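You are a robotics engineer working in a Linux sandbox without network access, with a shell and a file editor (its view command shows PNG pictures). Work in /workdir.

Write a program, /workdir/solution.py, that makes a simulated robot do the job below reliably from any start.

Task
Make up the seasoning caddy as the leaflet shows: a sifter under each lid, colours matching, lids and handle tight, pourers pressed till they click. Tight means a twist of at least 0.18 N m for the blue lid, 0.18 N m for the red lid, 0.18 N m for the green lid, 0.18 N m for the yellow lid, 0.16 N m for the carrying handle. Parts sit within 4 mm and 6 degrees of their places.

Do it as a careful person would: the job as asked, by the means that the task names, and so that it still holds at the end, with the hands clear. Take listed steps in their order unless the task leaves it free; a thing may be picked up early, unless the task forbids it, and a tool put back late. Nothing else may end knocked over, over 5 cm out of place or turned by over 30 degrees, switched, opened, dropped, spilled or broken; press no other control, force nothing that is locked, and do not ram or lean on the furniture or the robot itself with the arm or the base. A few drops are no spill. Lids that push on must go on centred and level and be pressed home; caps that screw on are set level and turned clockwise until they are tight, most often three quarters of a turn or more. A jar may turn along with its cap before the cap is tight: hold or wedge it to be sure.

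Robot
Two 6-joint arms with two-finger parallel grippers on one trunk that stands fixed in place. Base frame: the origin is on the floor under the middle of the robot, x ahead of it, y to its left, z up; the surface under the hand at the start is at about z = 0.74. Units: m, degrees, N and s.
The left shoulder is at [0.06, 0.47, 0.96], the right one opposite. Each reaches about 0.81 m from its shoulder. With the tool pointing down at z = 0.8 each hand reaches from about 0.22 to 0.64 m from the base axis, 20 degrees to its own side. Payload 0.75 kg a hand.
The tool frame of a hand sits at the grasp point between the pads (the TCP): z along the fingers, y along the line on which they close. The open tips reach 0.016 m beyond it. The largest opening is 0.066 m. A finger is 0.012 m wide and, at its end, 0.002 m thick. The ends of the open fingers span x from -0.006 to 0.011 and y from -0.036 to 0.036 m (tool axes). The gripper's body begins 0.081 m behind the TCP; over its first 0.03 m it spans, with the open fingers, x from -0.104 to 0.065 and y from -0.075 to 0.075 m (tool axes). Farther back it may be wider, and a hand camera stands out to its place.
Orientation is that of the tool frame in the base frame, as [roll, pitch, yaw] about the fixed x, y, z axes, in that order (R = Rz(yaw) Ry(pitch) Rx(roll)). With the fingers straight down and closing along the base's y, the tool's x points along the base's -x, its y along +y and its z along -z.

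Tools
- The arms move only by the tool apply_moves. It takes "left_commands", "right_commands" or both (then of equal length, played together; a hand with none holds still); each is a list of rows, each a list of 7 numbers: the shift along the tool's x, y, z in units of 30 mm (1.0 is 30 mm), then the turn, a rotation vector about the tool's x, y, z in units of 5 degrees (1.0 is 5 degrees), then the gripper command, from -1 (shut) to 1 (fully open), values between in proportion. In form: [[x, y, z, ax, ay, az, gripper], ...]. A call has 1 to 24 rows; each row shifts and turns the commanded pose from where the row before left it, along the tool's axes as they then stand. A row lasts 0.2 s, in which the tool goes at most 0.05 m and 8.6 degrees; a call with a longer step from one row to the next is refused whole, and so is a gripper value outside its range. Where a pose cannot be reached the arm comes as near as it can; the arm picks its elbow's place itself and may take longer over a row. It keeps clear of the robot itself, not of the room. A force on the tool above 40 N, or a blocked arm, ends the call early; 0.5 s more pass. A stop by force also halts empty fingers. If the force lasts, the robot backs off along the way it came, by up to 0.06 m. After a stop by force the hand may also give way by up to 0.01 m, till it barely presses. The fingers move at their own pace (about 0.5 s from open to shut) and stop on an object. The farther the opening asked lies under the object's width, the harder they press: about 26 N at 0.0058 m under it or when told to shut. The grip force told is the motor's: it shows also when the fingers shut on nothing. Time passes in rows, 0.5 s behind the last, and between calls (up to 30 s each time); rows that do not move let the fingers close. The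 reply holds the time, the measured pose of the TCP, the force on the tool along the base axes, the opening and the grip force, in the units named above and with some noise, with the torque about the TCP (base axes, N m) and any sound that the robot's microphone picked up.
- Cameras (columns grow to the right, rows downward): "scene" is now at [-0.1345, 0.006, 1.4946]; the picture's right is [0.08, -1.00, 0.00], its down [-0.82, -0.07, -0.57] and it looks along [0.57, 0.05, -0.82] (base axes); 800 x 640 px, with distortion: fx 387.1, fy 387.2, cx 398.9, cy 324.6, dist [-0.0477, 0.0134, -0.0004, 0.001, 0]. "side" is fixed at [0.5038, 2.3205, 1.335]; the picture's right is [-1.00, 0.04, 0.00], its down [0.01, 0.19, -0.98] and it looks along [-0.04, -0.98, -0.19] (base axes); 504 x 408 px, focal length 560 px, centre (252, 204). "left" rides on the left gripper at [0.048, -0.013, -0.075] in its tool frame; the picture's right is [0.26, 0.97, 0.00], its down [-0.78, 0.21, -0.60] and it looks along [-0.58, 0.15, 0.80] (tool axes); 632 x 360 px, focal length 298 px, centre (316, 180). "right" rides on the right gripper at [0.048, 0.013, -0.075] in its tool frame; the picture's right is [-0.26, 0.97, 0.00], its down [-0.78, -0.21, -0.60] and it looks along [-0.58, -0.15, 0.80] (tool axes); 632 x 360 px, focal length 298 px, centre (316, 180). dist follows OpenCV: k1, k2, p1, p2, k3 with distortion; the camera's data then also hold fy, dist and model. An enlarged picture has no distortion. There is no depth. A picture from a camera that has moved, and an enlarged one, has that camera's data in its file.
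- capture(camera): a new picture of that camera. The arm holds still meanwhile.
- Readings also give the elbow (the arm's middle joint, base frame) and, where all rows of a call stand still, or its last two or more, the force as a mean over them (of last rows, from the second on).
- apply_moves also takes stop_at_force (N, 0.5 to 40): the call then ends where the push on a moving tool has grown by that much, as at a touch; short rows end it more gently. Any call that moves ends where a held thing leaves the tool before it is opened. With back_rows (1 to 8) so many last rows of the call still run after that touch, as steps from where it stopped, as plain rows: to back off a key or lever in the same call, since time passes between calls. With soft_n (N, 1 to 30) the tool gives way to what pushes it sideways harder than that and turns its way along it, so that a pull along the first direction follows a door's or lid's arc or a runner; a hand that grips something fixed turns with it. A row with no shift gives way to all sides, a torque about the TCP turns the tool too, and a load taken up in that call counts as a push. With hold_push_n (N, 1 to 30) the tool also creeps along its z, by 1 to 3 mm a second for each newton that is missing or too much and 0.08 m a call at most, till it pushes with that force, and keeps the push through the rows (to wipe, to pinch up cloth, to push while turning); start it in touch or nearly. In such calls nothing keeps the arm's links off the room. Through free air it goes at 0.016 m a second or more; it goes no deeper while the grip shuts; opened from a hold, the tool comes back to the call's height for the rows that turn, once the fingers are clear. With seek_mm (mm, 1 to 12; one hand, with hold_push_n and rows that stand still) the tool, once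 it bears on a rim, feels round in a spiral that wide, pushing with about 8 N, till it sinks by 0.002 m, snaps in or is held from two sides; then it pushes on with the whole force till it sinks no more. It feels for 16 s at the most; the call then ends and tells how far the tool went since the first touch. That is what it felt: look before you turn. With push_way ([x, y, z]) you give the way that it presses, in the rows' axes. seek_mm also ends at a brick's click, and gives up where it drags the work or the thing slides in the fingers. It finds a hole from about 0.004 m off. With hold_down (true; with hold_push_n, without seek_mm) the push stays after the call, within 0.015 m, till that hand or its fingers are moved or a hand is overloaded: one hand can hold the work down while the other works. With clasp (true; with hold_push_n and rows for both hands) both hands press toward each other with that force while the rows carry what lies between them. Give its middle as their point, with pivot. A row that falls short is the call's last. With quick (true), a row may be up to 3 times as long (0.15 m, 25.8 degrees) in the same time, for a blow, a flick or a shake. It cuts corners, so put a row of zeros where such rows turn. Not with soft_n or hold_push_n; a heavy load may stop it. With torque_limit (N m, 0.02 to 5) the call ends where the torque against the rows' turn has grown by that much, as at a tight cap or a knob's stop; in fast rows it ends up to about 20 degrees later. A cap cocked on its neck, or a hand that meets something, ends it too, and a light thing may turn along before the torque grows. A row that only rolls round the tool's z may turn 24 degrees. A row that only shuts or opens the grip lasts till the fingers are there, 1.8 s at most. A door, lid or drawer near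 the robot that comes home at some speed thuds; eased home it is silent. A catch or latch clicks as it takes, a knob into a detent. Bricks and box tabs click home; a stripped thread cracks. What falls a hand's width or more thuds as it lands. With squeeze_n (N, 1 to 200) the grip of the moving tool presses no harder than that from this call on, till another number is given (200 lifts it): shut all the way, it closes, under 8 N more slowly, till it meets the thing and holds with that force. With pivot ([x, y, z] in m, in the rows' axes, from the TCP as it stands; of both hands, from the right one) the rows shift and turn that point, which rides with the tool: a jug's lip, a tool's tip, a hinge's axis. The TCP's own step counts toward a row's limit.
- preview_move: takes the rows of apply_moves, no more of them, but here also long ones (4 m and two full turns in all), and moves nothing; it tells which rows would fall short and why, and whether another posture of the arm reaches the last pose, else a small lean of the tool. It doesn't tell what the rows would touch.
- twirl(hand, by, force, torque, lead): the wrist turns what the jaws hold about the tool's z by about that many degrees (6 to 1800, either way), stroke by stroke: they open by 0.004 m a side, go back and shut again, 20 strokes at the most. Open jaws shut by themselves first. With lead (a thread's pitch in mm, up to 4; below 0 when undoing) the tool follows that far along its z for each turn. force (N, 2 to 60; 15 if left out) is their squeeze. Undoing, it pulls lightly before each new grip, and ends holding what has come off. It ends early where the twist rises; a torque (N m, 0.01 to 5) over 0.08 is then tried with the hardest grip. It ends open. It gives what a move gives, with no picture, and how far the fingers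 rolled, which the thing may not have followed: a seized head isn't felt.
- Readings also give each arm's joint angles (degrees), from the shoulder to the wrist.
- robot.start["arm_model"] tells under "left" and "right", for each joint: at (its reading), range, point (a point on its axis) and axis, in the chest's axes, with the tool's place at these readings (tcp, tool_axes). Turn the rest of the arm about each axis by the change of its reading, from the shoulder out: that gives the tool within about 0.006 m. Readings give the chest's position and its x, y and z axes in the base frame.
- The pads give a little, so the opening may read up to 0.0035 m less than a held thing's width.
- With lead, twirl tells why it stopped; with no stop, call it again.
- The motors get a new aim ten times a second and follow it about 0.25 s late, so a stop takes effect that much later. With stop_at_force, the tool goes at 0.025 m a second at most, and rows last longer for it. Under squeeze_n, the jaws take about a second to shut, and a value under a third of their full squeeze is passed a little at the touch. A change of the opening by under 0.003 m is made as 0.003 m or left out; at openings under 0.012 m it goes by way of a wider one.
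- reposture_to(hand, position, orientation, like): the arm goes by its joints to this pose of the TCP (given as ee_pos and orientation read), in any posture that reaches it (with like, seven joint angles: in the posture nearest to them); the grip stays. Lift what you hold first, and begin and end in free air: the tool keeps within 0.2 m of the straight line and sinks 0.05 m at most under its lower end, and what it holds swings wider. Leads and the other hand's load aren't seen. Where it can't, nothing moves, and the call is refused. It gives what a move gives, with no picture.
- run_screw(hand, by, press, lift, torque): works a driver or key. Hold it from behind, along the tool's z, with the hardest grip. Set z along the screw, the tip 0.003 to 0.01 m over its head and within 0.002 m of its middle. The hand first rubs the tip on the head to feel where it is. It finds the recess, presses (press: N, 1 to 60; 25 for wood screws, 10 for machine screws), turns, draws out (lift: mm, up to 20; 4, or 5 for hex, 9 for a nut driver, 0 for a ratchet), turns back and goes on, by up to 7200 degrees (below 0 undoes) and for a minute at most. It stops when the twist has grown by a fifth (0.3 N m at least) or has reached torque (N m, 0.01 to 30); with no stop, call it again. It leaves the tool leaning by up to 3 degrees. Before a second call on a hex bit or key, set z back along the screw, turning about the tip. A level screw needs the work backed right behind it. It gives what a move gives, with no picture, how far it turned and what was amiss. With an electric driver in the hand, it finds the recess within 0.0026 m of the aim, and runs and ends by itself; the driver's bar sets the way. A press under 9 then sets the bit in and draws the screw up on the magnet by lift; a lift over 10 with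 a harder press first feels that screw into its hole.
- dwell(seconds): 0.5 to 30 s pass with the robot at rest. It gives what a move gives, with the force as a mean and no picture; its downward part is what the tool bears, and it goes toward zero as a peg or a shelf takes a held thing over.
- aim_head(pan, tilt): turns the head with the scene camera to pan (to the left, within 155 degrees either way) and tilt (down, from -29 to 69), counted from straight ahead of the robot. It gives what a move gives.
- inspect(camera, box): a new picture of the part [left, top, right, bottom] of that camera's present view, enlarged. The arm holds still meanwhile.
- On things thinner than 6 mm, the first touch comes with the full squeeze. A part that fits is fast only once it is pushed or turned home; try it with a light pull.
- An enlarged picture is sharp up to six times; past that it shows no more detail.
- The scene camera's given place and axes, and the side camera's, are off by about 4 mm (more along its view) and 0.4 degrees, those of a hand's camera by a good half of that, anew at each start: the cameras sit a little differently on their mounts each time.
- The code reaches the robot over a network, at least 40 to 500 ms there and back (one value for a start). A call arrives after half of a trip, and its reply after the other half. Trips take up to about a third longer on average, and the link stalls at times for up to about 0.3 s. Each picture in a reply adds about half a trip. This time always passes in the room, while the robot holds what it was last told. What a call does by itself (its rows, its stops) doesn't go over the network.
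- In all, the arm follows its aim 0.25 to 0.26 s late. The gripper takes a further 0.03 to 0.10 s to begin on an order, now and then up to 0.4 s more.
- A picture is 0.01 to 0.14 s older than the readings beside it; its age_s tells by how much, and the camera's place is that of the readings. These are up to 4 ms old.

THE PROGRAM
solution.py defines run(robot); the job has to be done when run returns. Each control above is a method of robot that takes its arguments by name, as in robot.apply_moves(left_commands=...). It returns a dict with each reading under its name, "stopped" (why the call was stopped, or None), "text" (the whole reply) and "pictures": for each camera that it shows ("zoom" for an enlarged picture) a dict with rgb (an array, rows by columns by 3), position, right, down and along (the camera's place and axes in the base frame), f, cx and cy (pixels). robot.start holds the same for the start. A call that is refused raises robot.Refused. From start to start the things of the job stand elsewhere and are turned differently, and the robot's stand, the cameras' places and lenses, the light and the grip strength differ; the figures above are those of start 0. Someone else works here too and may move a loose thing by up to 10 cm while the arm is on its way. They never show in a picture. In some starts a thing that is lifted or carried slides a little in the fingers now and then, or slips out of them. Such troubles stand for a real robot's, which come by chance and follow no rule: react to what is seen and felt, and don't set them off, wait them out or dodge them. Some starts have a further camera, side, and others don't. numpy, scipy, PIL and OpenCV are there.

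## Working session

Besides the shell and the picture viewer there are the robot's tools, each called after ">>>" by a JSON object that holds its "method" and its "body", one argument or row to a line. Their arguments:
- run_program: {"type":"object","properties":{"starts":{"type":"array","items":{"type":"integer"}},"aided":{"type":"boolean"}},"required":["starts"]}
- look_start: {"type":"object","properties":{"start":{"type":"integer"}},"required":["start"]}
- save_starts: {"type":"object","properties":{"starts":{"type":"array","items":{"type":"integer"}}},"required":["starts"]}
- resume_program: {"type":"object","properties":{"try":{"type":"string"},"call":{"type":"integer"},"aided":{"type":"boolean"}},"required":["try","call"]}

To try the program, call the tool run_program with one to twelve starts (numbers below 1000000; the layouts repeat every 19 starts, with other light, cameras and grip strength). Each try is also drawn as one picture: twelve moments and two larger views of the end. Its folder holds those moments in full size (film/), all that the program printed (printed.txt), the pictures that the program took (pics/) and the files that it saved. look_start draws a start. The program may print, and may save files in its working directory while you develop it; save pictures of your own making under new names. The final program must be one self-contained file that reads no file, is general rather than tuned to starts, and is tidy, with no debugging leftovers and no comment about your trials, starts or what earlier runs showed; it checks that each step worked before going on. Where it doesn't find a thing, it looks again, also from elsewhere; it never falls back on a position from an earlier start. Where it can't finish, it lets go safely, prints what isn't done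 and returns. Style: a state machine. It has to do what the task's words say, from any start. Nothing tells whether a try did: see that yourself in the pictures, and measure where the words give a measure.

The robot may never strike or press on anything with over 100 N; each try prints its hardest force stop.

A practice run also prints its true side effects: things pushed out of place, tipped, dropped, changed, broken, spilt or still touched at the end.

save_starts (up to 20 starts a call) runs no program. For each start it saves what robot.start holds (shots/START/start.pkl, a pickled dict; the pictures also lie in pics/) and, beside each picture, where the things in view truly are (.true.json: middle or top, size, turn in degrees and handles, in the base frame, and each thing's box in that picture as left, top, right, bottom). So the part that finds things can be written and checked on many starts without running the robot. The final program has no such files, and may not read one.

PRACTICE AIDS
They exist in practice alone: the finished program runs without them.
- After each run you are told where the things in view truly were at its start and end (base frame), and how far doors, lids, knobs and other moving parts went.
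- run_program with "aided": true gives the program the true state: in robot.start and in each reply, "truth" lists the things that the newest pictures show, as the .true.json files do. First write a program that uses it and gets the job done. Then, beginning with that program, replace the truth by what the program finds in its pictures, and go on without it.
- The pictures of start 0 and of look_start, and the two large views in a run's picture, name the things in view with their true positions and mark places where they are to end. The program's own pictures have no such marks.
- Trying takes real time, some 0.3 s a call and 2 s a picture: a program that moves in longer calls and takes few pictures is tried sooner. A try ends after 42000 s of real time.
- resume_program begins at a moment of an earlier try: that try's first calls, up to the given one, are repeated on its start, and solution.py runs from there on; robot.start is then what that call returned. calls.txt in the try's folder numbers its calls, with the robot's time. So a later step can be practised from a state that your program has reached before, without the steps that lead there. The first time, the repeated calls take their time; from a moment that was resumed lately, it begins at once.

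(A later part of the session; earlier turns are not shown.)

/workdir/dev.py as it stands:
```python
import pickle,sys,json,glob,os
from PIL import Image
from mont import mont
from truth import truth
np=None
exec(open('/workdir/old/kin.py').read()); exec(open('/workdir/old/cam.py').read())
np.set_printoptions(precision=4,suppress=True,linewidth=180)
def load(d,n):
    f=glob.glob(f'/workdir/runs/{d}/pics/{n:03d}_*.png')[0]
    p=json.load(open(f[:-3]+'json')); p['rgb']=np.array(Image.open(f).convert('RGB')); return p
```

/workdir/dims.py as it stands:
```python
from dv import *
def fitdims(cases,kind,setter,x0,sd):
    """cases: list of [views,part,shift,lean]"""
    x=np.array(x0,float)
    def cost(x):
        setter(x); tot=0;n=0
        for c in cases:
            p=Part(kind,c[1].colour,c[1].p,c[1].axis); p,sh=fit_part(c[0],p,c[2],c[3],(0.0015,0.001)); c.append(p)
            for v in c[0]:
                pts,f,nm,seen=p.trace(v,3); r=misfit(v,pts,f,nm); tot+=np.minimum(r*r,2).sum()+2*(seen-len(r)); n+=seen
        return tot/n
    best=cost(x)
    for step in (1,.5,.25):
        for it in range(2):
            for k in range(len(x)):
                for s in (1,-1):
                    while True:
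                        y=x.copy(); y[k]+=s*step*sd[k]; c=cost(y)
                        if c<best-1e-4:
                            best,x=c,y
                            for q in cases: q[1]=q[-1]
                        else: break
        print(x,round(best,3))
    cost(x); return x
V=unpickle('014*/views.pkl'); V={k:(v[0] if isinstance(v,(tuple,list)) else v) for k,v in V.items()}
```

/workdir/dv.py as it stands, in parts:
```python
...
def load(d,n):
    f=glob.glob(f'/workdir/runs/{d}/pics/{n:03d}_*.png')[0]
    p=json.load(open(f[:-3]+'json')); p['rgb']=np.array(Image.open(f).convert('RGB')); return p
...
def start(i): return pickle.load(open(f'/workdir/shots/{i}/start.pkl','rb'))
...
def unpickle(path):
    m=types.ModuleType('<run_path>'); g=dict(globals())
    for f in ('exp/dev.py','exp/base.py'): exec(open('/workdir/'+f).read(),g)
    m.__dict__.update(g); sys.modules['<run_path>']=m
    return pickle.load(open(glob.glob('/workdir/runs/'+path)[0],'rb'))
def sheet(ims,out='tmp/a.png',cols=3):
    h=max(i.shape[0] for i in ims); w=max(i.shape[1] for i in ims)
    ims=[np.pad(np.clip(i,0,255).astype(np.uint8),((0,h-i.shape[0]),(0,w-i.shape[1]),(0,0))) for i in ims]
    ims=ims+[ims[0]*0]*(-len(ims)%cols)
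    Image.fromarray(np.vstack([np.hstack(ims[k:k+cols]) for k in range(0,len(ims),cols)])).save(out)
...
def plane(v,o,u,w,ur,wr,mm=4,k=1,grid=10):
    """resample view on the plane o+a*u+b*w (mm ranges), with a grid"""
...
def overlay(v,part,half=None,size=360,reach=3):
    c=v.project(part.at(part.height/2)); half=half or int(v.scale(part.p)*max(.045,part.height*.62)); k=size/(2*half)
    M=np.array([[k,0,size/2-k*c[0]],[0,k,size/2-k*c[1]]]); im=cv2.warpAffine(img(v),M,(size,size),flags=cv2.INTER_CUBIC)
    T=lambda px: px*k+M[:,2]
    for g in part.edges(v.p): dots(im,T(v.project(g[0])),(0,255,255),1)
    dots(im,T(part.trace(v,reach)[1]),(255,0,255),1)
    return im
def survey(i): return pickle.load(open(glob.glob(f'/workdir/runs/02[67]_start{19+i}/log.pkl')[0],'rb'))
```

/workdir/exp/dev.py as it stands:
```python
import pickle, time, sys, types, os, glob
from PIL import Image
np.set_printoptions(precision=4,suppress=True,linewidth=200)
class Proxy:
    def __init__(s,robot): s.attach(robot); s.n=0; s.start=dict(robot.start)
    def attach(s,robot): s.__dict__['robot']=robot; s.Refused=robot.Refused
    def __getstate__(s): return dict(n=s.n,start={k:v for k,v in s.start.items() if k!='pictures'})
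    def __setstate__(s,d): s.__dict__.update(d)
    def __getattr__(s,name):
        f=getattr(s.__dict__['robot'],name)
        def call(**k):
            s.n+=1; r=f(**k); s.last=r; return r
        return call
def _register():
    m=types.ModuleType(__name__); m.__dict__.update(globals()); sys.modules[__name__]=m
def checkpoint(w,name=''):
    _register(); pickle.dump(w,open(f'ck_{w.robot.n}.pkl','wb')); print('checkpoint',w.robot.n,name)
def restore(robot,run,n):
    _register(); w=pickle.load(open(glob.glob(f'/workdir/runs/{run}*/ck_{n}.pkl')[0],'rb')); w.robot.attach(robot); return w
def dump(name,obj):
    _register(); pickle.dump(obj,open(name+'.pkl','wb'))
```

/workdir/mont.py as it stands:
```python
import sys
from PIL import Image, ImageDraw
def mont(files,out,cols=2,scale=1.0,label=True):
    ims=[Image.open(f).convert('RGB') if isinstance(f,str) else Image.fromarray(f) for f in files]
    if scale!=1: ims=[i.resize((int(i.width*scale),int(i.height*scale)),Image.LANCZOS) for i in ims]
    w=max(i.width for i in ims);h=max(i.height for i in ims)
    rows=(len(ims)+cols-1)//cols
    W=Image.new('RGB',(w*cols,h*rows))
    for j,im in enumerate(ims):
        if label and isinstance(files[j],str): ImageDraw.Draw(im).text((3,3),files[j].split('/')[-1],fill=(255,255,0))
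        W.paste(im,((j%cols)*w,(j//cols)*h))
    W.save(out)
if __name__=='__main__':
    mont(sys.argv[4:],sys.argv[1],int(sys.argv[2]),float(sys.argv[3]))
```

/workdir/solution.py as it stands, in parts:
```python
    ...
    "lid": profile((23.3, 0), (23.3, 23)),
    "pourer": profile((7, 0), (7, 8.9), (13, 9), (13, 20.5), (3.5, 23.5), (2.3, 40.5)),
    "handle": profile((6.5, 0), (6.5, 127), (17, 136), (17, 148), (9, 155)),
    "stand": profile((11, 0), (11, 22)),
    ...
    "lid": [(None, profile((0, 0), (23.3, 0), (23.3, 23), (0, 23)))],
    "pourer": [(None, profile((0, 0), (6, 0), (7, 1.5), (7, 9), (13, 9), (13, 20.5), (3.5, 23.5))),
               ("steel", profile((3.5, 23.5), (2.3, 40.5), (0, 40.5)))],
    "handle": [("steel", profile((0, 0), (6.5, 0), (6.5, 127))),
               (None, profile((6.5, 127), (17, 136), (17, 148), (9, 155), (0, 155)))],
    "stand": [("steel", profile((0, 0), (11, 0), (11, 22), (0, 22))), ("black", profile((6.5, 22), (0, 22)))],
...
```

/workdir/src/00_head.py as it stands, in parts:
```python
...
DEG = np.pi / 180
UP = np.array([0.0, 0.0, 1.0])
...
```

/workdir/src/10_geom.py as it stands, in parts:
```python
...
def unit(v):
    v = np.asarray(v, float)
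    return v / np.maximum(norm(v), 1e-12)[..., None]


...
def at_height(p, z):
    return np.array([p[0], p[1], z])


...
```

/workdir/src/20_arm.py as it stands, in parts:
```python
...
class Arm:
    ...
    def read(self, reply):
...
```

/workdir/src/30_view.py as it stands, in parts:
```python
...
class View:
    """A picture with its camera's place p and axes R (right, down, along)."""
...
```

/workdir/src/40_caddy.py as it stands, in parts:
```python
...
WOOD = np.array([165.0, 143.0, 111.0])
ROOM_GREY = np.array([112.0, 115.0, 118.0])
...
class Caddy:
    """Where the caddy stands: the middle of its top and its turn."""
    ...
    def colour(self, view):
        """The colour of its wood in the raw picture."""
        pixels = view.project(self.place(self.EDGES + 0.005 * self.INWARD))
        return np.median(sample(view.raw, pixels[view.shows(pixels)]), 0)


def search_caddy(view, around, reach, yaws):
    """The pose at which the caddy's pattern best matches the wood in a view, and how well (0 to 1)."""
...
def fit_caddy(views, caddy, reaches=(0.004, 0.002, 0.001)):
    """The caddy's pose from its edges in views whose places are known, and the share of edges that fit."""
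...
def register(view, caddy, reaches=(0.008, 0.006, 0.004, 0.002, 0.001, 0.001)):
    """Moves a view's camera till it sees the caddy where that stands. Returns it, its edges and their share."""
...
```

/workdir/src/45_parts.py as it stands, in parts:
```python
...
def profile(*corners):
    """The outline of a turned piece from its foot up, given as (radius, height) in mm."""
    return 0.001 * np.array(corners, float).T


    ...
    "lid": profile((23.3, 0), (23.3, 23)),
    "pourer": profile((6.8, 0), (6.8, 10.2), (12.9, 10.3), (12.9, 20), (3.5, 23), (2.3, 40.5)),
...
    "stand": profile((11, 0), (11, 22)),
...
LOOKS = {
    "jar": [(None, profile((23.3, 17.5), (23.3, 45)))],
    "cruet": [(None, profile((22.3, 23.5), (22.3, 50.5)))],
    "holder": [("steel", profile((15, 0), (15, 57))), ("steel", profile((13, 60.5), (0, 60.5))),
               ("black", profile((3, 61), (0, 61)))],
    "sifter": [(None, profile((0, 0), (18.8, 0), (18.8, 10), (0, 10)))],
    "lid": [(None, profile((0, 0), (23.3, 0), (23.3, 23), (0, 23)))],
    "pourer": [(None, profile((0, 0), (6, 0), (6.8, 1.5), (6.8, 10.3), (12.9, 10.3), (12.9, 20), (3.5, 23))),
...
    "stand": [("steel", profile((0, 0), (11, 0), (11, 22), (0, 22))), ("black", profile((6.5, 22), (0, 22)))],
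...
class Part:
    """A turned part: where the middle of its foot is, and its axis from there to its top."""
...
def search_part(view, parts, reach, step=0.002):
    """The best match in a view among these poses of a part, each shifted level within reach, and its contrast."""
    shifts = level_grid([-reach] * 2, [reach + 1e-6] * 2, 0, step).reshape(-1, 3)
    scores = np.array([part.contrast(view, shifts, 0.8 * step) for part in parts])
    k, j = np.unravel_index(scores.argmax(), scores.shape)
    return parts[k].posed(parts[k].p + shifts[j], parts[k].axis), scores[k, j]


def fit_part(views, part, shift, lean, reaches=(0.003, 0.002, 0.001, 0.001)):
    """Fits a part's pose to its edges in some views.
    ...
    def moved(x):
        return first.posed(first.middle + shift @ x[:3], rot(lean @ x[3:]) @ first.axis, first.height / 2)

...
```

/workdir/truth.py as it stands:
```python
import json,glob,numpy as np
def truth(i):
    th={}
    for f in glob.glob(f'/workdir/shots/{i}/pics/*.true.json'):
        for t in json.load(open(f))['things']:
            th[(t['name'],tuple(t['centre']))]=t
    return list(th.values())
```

View /workdir/tmp/left.png

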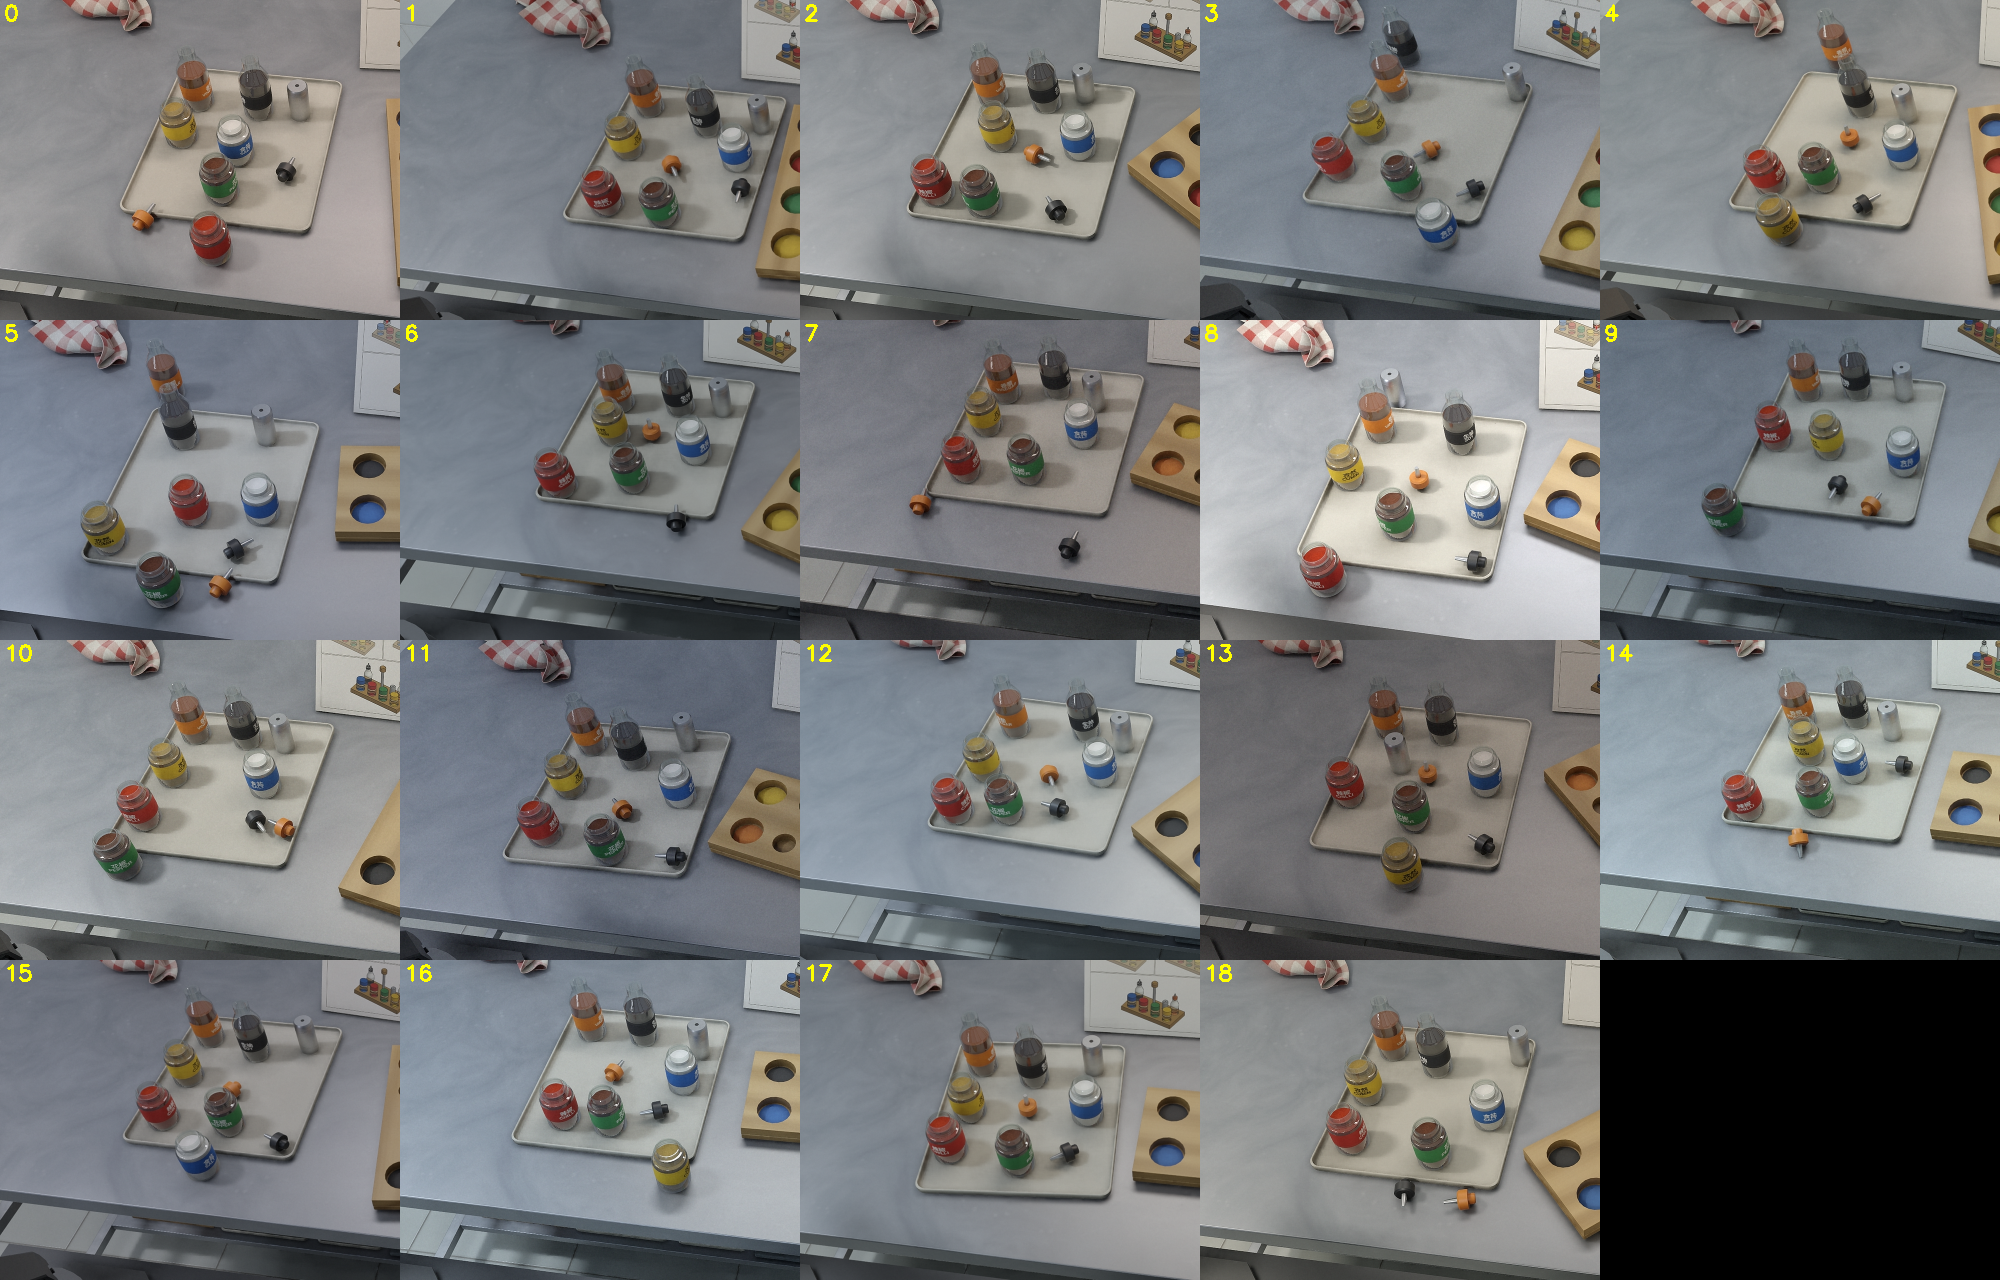

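View /workdir/tmp/right.png

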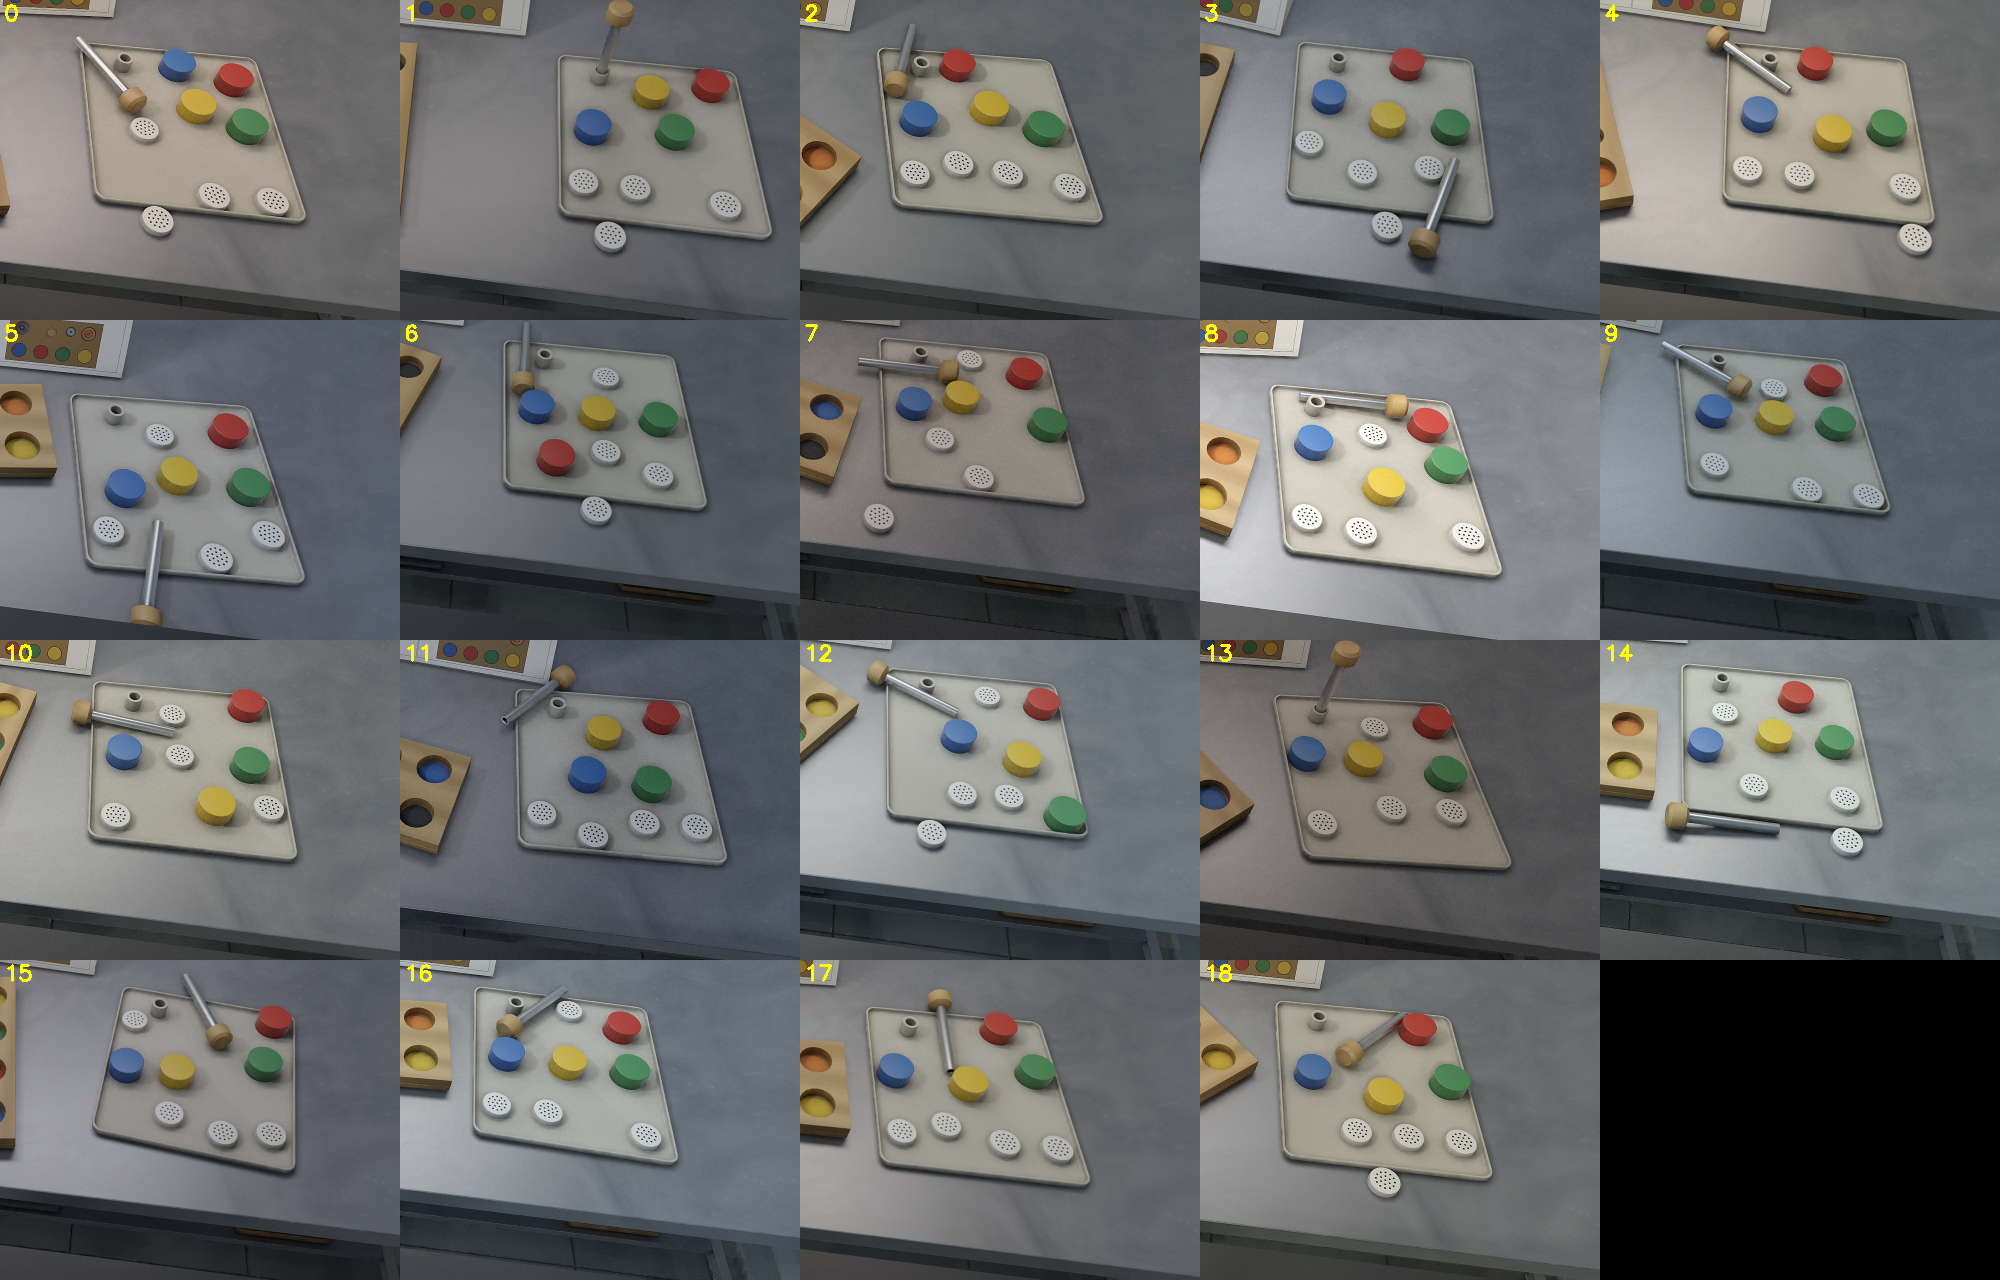

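```bash
cd /workdir && python3 - <<'E'
import re
s=open('src/45_parts.py').read()
s=s.replace('''profile((7, 0), (7, 8.9), (13, 9), (13, 20.5), (3.5, 23.5), (2.3, 40.5)),
    "handle": profile((6.5, 0), (6.5, 127), (17, 136), (17, 148), (9, 155)),''','''profile((6.8, 0), (6.8, 10.2), (12.9, 10.3), (12.9, 20), (3.5, 23), (2.3, 40.5)),
    "handle": profile((6.5, 0), (6.5, 130), (16.6, 140), (16.6, 151), (8, 159)),''')
s=s.replace('''profile((0, 0), (6, 0), (7, 1.5), (7, 9), (13, 9), (13, 20.5), (3.5, 23.5))),
               ("steel", profile((3.5, 23.5), (2.3, 40.5), (0, 40.5)))],
    "handle": [("steel", profile((0, 0), (6.5, 0), (6.5, 127))),
               (None, profile((6.5, 127), (17, 136), (17, 148), (9, 155), (0, 155)))],''','''profile((0, 0), (6, 0), (6.8, 1.5), (6.8, 10.3), (12.9, 10.3), (12.9, 20), (3.5, 23))),
               ("steel", profile((3.5, 23), (2.3, 40.5), (0, 40.5)))],
    "handle": [("steel", profile((0, 0), (6.5, 0), (6.5, 130))),
               (None, profile((6.5, 130), (16.6, 140), (16.6, 151), (8, 159), (0, 159)))],''')
open('src/45_parts.py','w').write(s)
E
cat > t3.py <<'E'
from dims import *
print(list(V))
S=unpickle('025*/shots.pkl')+unpickle('023*/shots.pkl')
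print([(t,len(p)) for t,v,p in S])
ims=[]
for t,v,ps in S:
    if ps and ps[0].kind=='jar' and v.size[1]<400:
        j=ps[0]; u=np.cross(UP,unit(at_height(v.p-j.p,0))); f=unit(at_height(v.p-j.p,0))
        ims.append(plane(v,j.p+.0233*f,u,UP,(-30,30),(0,85),mm=5,k=1.2,grid=5))
sheet(ims[:6],cols=6)
E
python3 t3.py
```

```text
['trayL', 'trayR', 'z pepper jar', 'z salt jar', 'z soy cruet', 'z vinegar cruet', 'z toothpick holder', 'z sifter', 'z yellow lid', 'pepper jar 0', 'pepper jar 1.2', 'chilli jar 0', 'chilli jar 1.2', 'soy cruet 0', 'soy cruet 1.2', 'toothpick holder 0', 'toothpick holder 1.2', 'pourer0 -1.2', 'pourer0 0', 'pourer0 1.2', 'pourer1 -1.2', 'pourer1 0', 'pourer1 1.2', 'sifter 0', 'sifter 1.2', 'yellow lid 0', 'yellow lid 1.2', 'handle -1', 'handle 0', 'handle 1', 'hand0', 'hand1', 'hand2']
[('right', 2), ('left', 2), ('b at', 1), ('a at', 1), ('scene', 0), ('right', 2), ('left', 2), ('b at', 1), ('a at', 1)]
```

View /workdir/tmp/a.png

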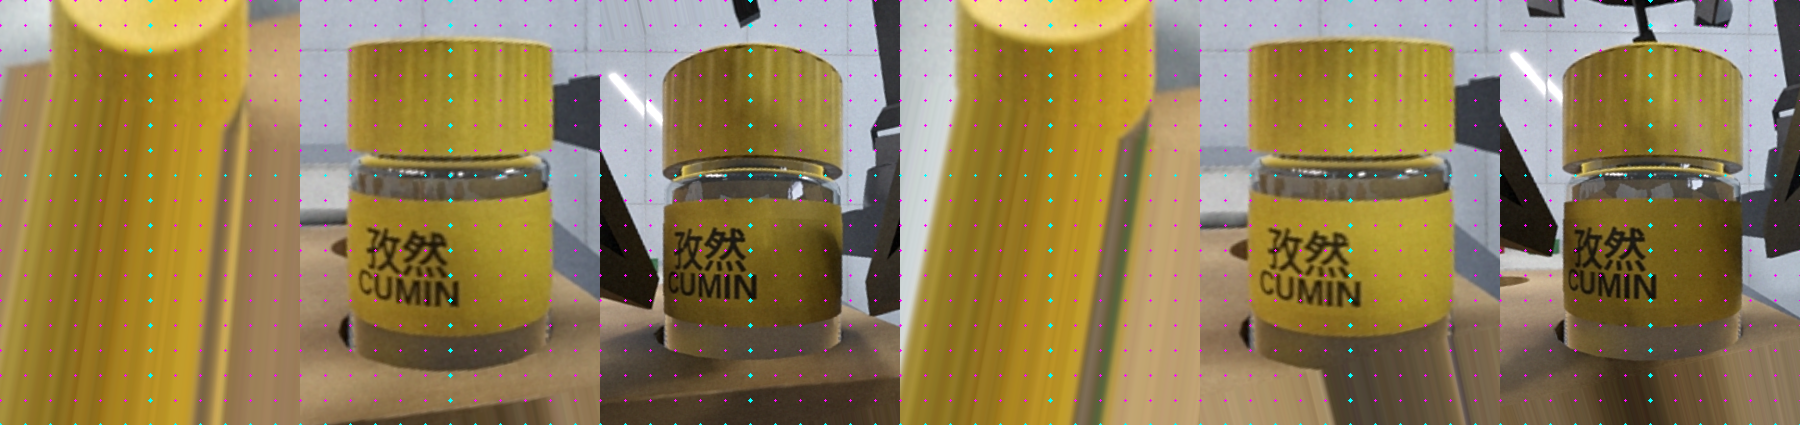

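```bash
cd /workdir && cat > t3.py <<'E'
from dims import *
T={t['name']:t for t in json.load(open('shots/0/pics/000_scene.true.json'))['things']}
S=np.diag([.003,.003,.0003]); Ln=np.eye(3)*.001
def case(name,kind,col,keys,t=None):
    t=t or T[name]; vs=[V[k] for k in keys]
    p=Part(kind,col,at_height(t['centre'],t['foot_top_z'][0])); p,_=search_part(vs[0],[p],.012); p,sh=fit_part(vs,p,S,Ln); print(name,p.p,sh); return [vs,p,S,Ln]
ims=[]
cs=[case('pepper jar','jar','green',['pepper jar 0','pepper jar 1.2']),case('chilli jar','jar','red',['chilli jar 0','chilli jar 1.2'])]
def st(x): LOOKS['jar']=[(None,profile((x[0],x[1]),(x[0],x[2])))]
fitdims(cs,'jar',st,[23.3,19.5,45.2],[.3,.6,.6]); ims+=[overlay(v,c[-1],size=300) for c in cs for v in c[0]]
cs=[case('soy cruet','cruet','black',['soy cruet 0','soy cruet 1.2'])]
def st(x): LOOKS['cruet']=[(None,profile((x[0],x[1]),(x[0],x[2])))]
fitdims(cs,'cruet',st,[22.3,23.5,50.5],[.3,.6,.6]); ims+=[overlay(v,c[-1],size=300) for c in cs for v in c[0]]
cs=[case('toothpick holder','holder','steel',['toothpick holder 0','toothpick holder 1.2'])]
def st(x): LOOKS['holder']=[("steel", profile((x[0], 0), (x[0], x[1]))), ("steel", profile((x[2], 60.5), (0, 60.5))),("black", profile((x[3], 61), (0, 61)))]
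fitdims(cs,'holder',st,[15,57,13,3],[.3,.6,.3,.3]); ims+=[overlay(v,c[-1],size=300) for c in cs for v in c[0]]
cs=[case('sifter','sifter','white',['sifter 0','sifter 1.2'],dict(centre=[.468,-.296,0],foot_top_z=[.744]))]
def st(x): LOOKS['sifter']=[(None, profile((0, 0), (x[0], 0), (x[0], x[1]), (0, x[1])))]
fitdims(cs,'sifter',st,[18.8,10],[.3,.5]); ims+=[overlay(v,c[-1],size=300) for c in cs for v in c[0]]
cs=[case('yellow lid','lid','yellow',['yellow lid 0','yellow lid 1.2'])]
def st(x): LOOKS['lid']=[(None, profile((0, 0), (x[0], 0), (x[0], x[1]), (0, x[1])))]
fitdims(cs,'lid',st,[23.3,23],[.3,.5]); ims+=[overlay(v,c[-1],size=300) for c in cs for v in c[0]]
sheet(ims,cols=6)
E
python3 t3.py
```

```text
pepper jar [0.3904 0.2899 0.7442] 0.4230769230769231
chilli jar [0.3021 0.2752 0.74  ] 0.48148148148148145
[23.  19.5 45.2] 1.005
[23.  19.5 45.2] 1.005
[22.775 19.2   45.2  ] 0.962
soy cruet [0.5476 0.2778 0.744 ] 0.5865384615384616
[22.3 23.5 50.5] 1.093
[22.3 23.5 50.5] 1.093
[22.3 23.2 50.5] 1.082
toothpick holder [0.5474 0.2143 0.7445] 0.8414634146341463
[14.7 57.  13.   2.7] 0.459
[14.7  57.   12.85  2.7 ] 0.445
[14.7   57.    12.85   2.775] 0.44
sifter [ 0.4642 -0.2968  0.7436] 0.5531914893617021
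[18.5  9.5] 0.888
[18.5   9.75] 0.886
[18.5   9.75] 0.886
yellow lid [ 0.5109 -0.3726  0.7433] 0.8076923076923077
[23.3 22.5] 0.512
[23.3 22.5] 0.512
[23.3 22.5] 0.512
```

View /workdir/tmp/a.png

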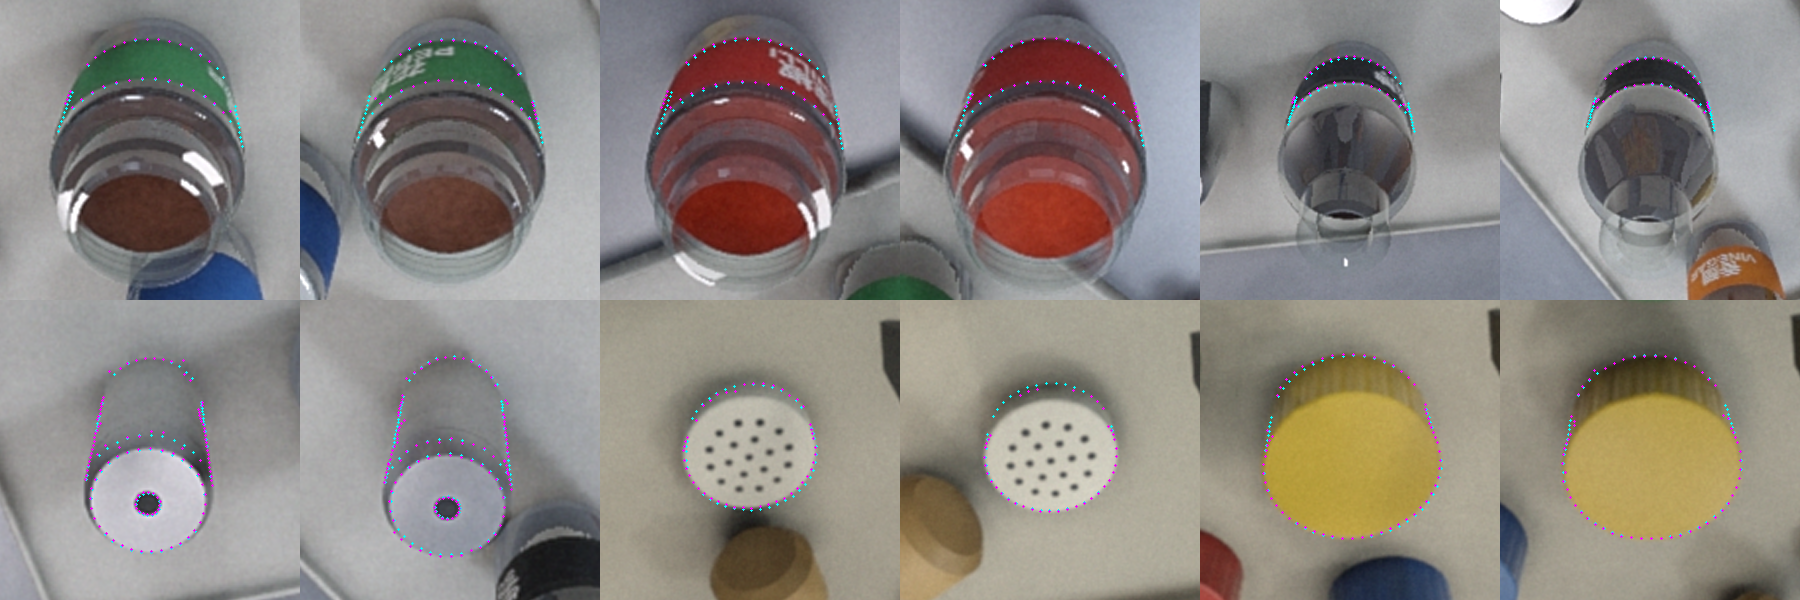

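```bash
cd /workdir && cat >> dv.py <<'E'
def views_of(i,true=False):
    """survey views of layout i, corrected on the caddy"""
    L=survey(i); pic=L['scene']
    v=View(pic,gain=ROOM_GREY/np.median(pic['rgb'].reshape(-1,3),0))
    cad,sc=search_caddy(v,np.array([.47,.07]),0.25,np.arange(0,360,3)*DEG); gain=WOOD/cad.colour(v)
    z=View(L['middle'],gain=gain); cad,sh=fit_caddy([z],cad,(0.008,0.006,0.004,0.002))
    if true:
        t=[t for t in L['truth'] if 'caddy' in t['name']][0]; z0=z; c2=Caddy(*t['centre'][:2],cad.yaw)
        z2,e,sh2=register(z.moved(np.r_[0,0,0,c2.p-cad.p],cad.p),c2); cad=c2
    else: z2,e,sh2=register(z,cad)
    out={}
    for k in ('scene','left','middle','right'):
        out[k]=w=View(L[k],gain=gain); w.p=z2.p; w.R=z2.R
    return out,cad,L['truth'],sh2
E
cat > t3.py <<'E'
from dv import *
ims=[]
for i in (0,8):
    vs,cad,T,sh=views_of(i,True); print(cad.state,sh)
    ims.append(plane(vs['right'],np.array([.48,-.35,.75]),np.array([0,-1.,0]),np.array([1.,0,0]),(-170,170),(-200,170),mm=2))
    s=start(i)
    if 'side' in s['pictures']:
        v=View(s['pictures']['side']); ims.append(plane(v,np.array([.6,.2,.74]),np.array([1.,0,0]),UP,(-100,240),(-30,340),mm=2))
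sheet(ims,cols=4)
E
python3 t3.py
```

```text
[ 0.448  -0.01    3.3132] 1.0
[ 0.424  -0.03    4.4237] 1.0
```

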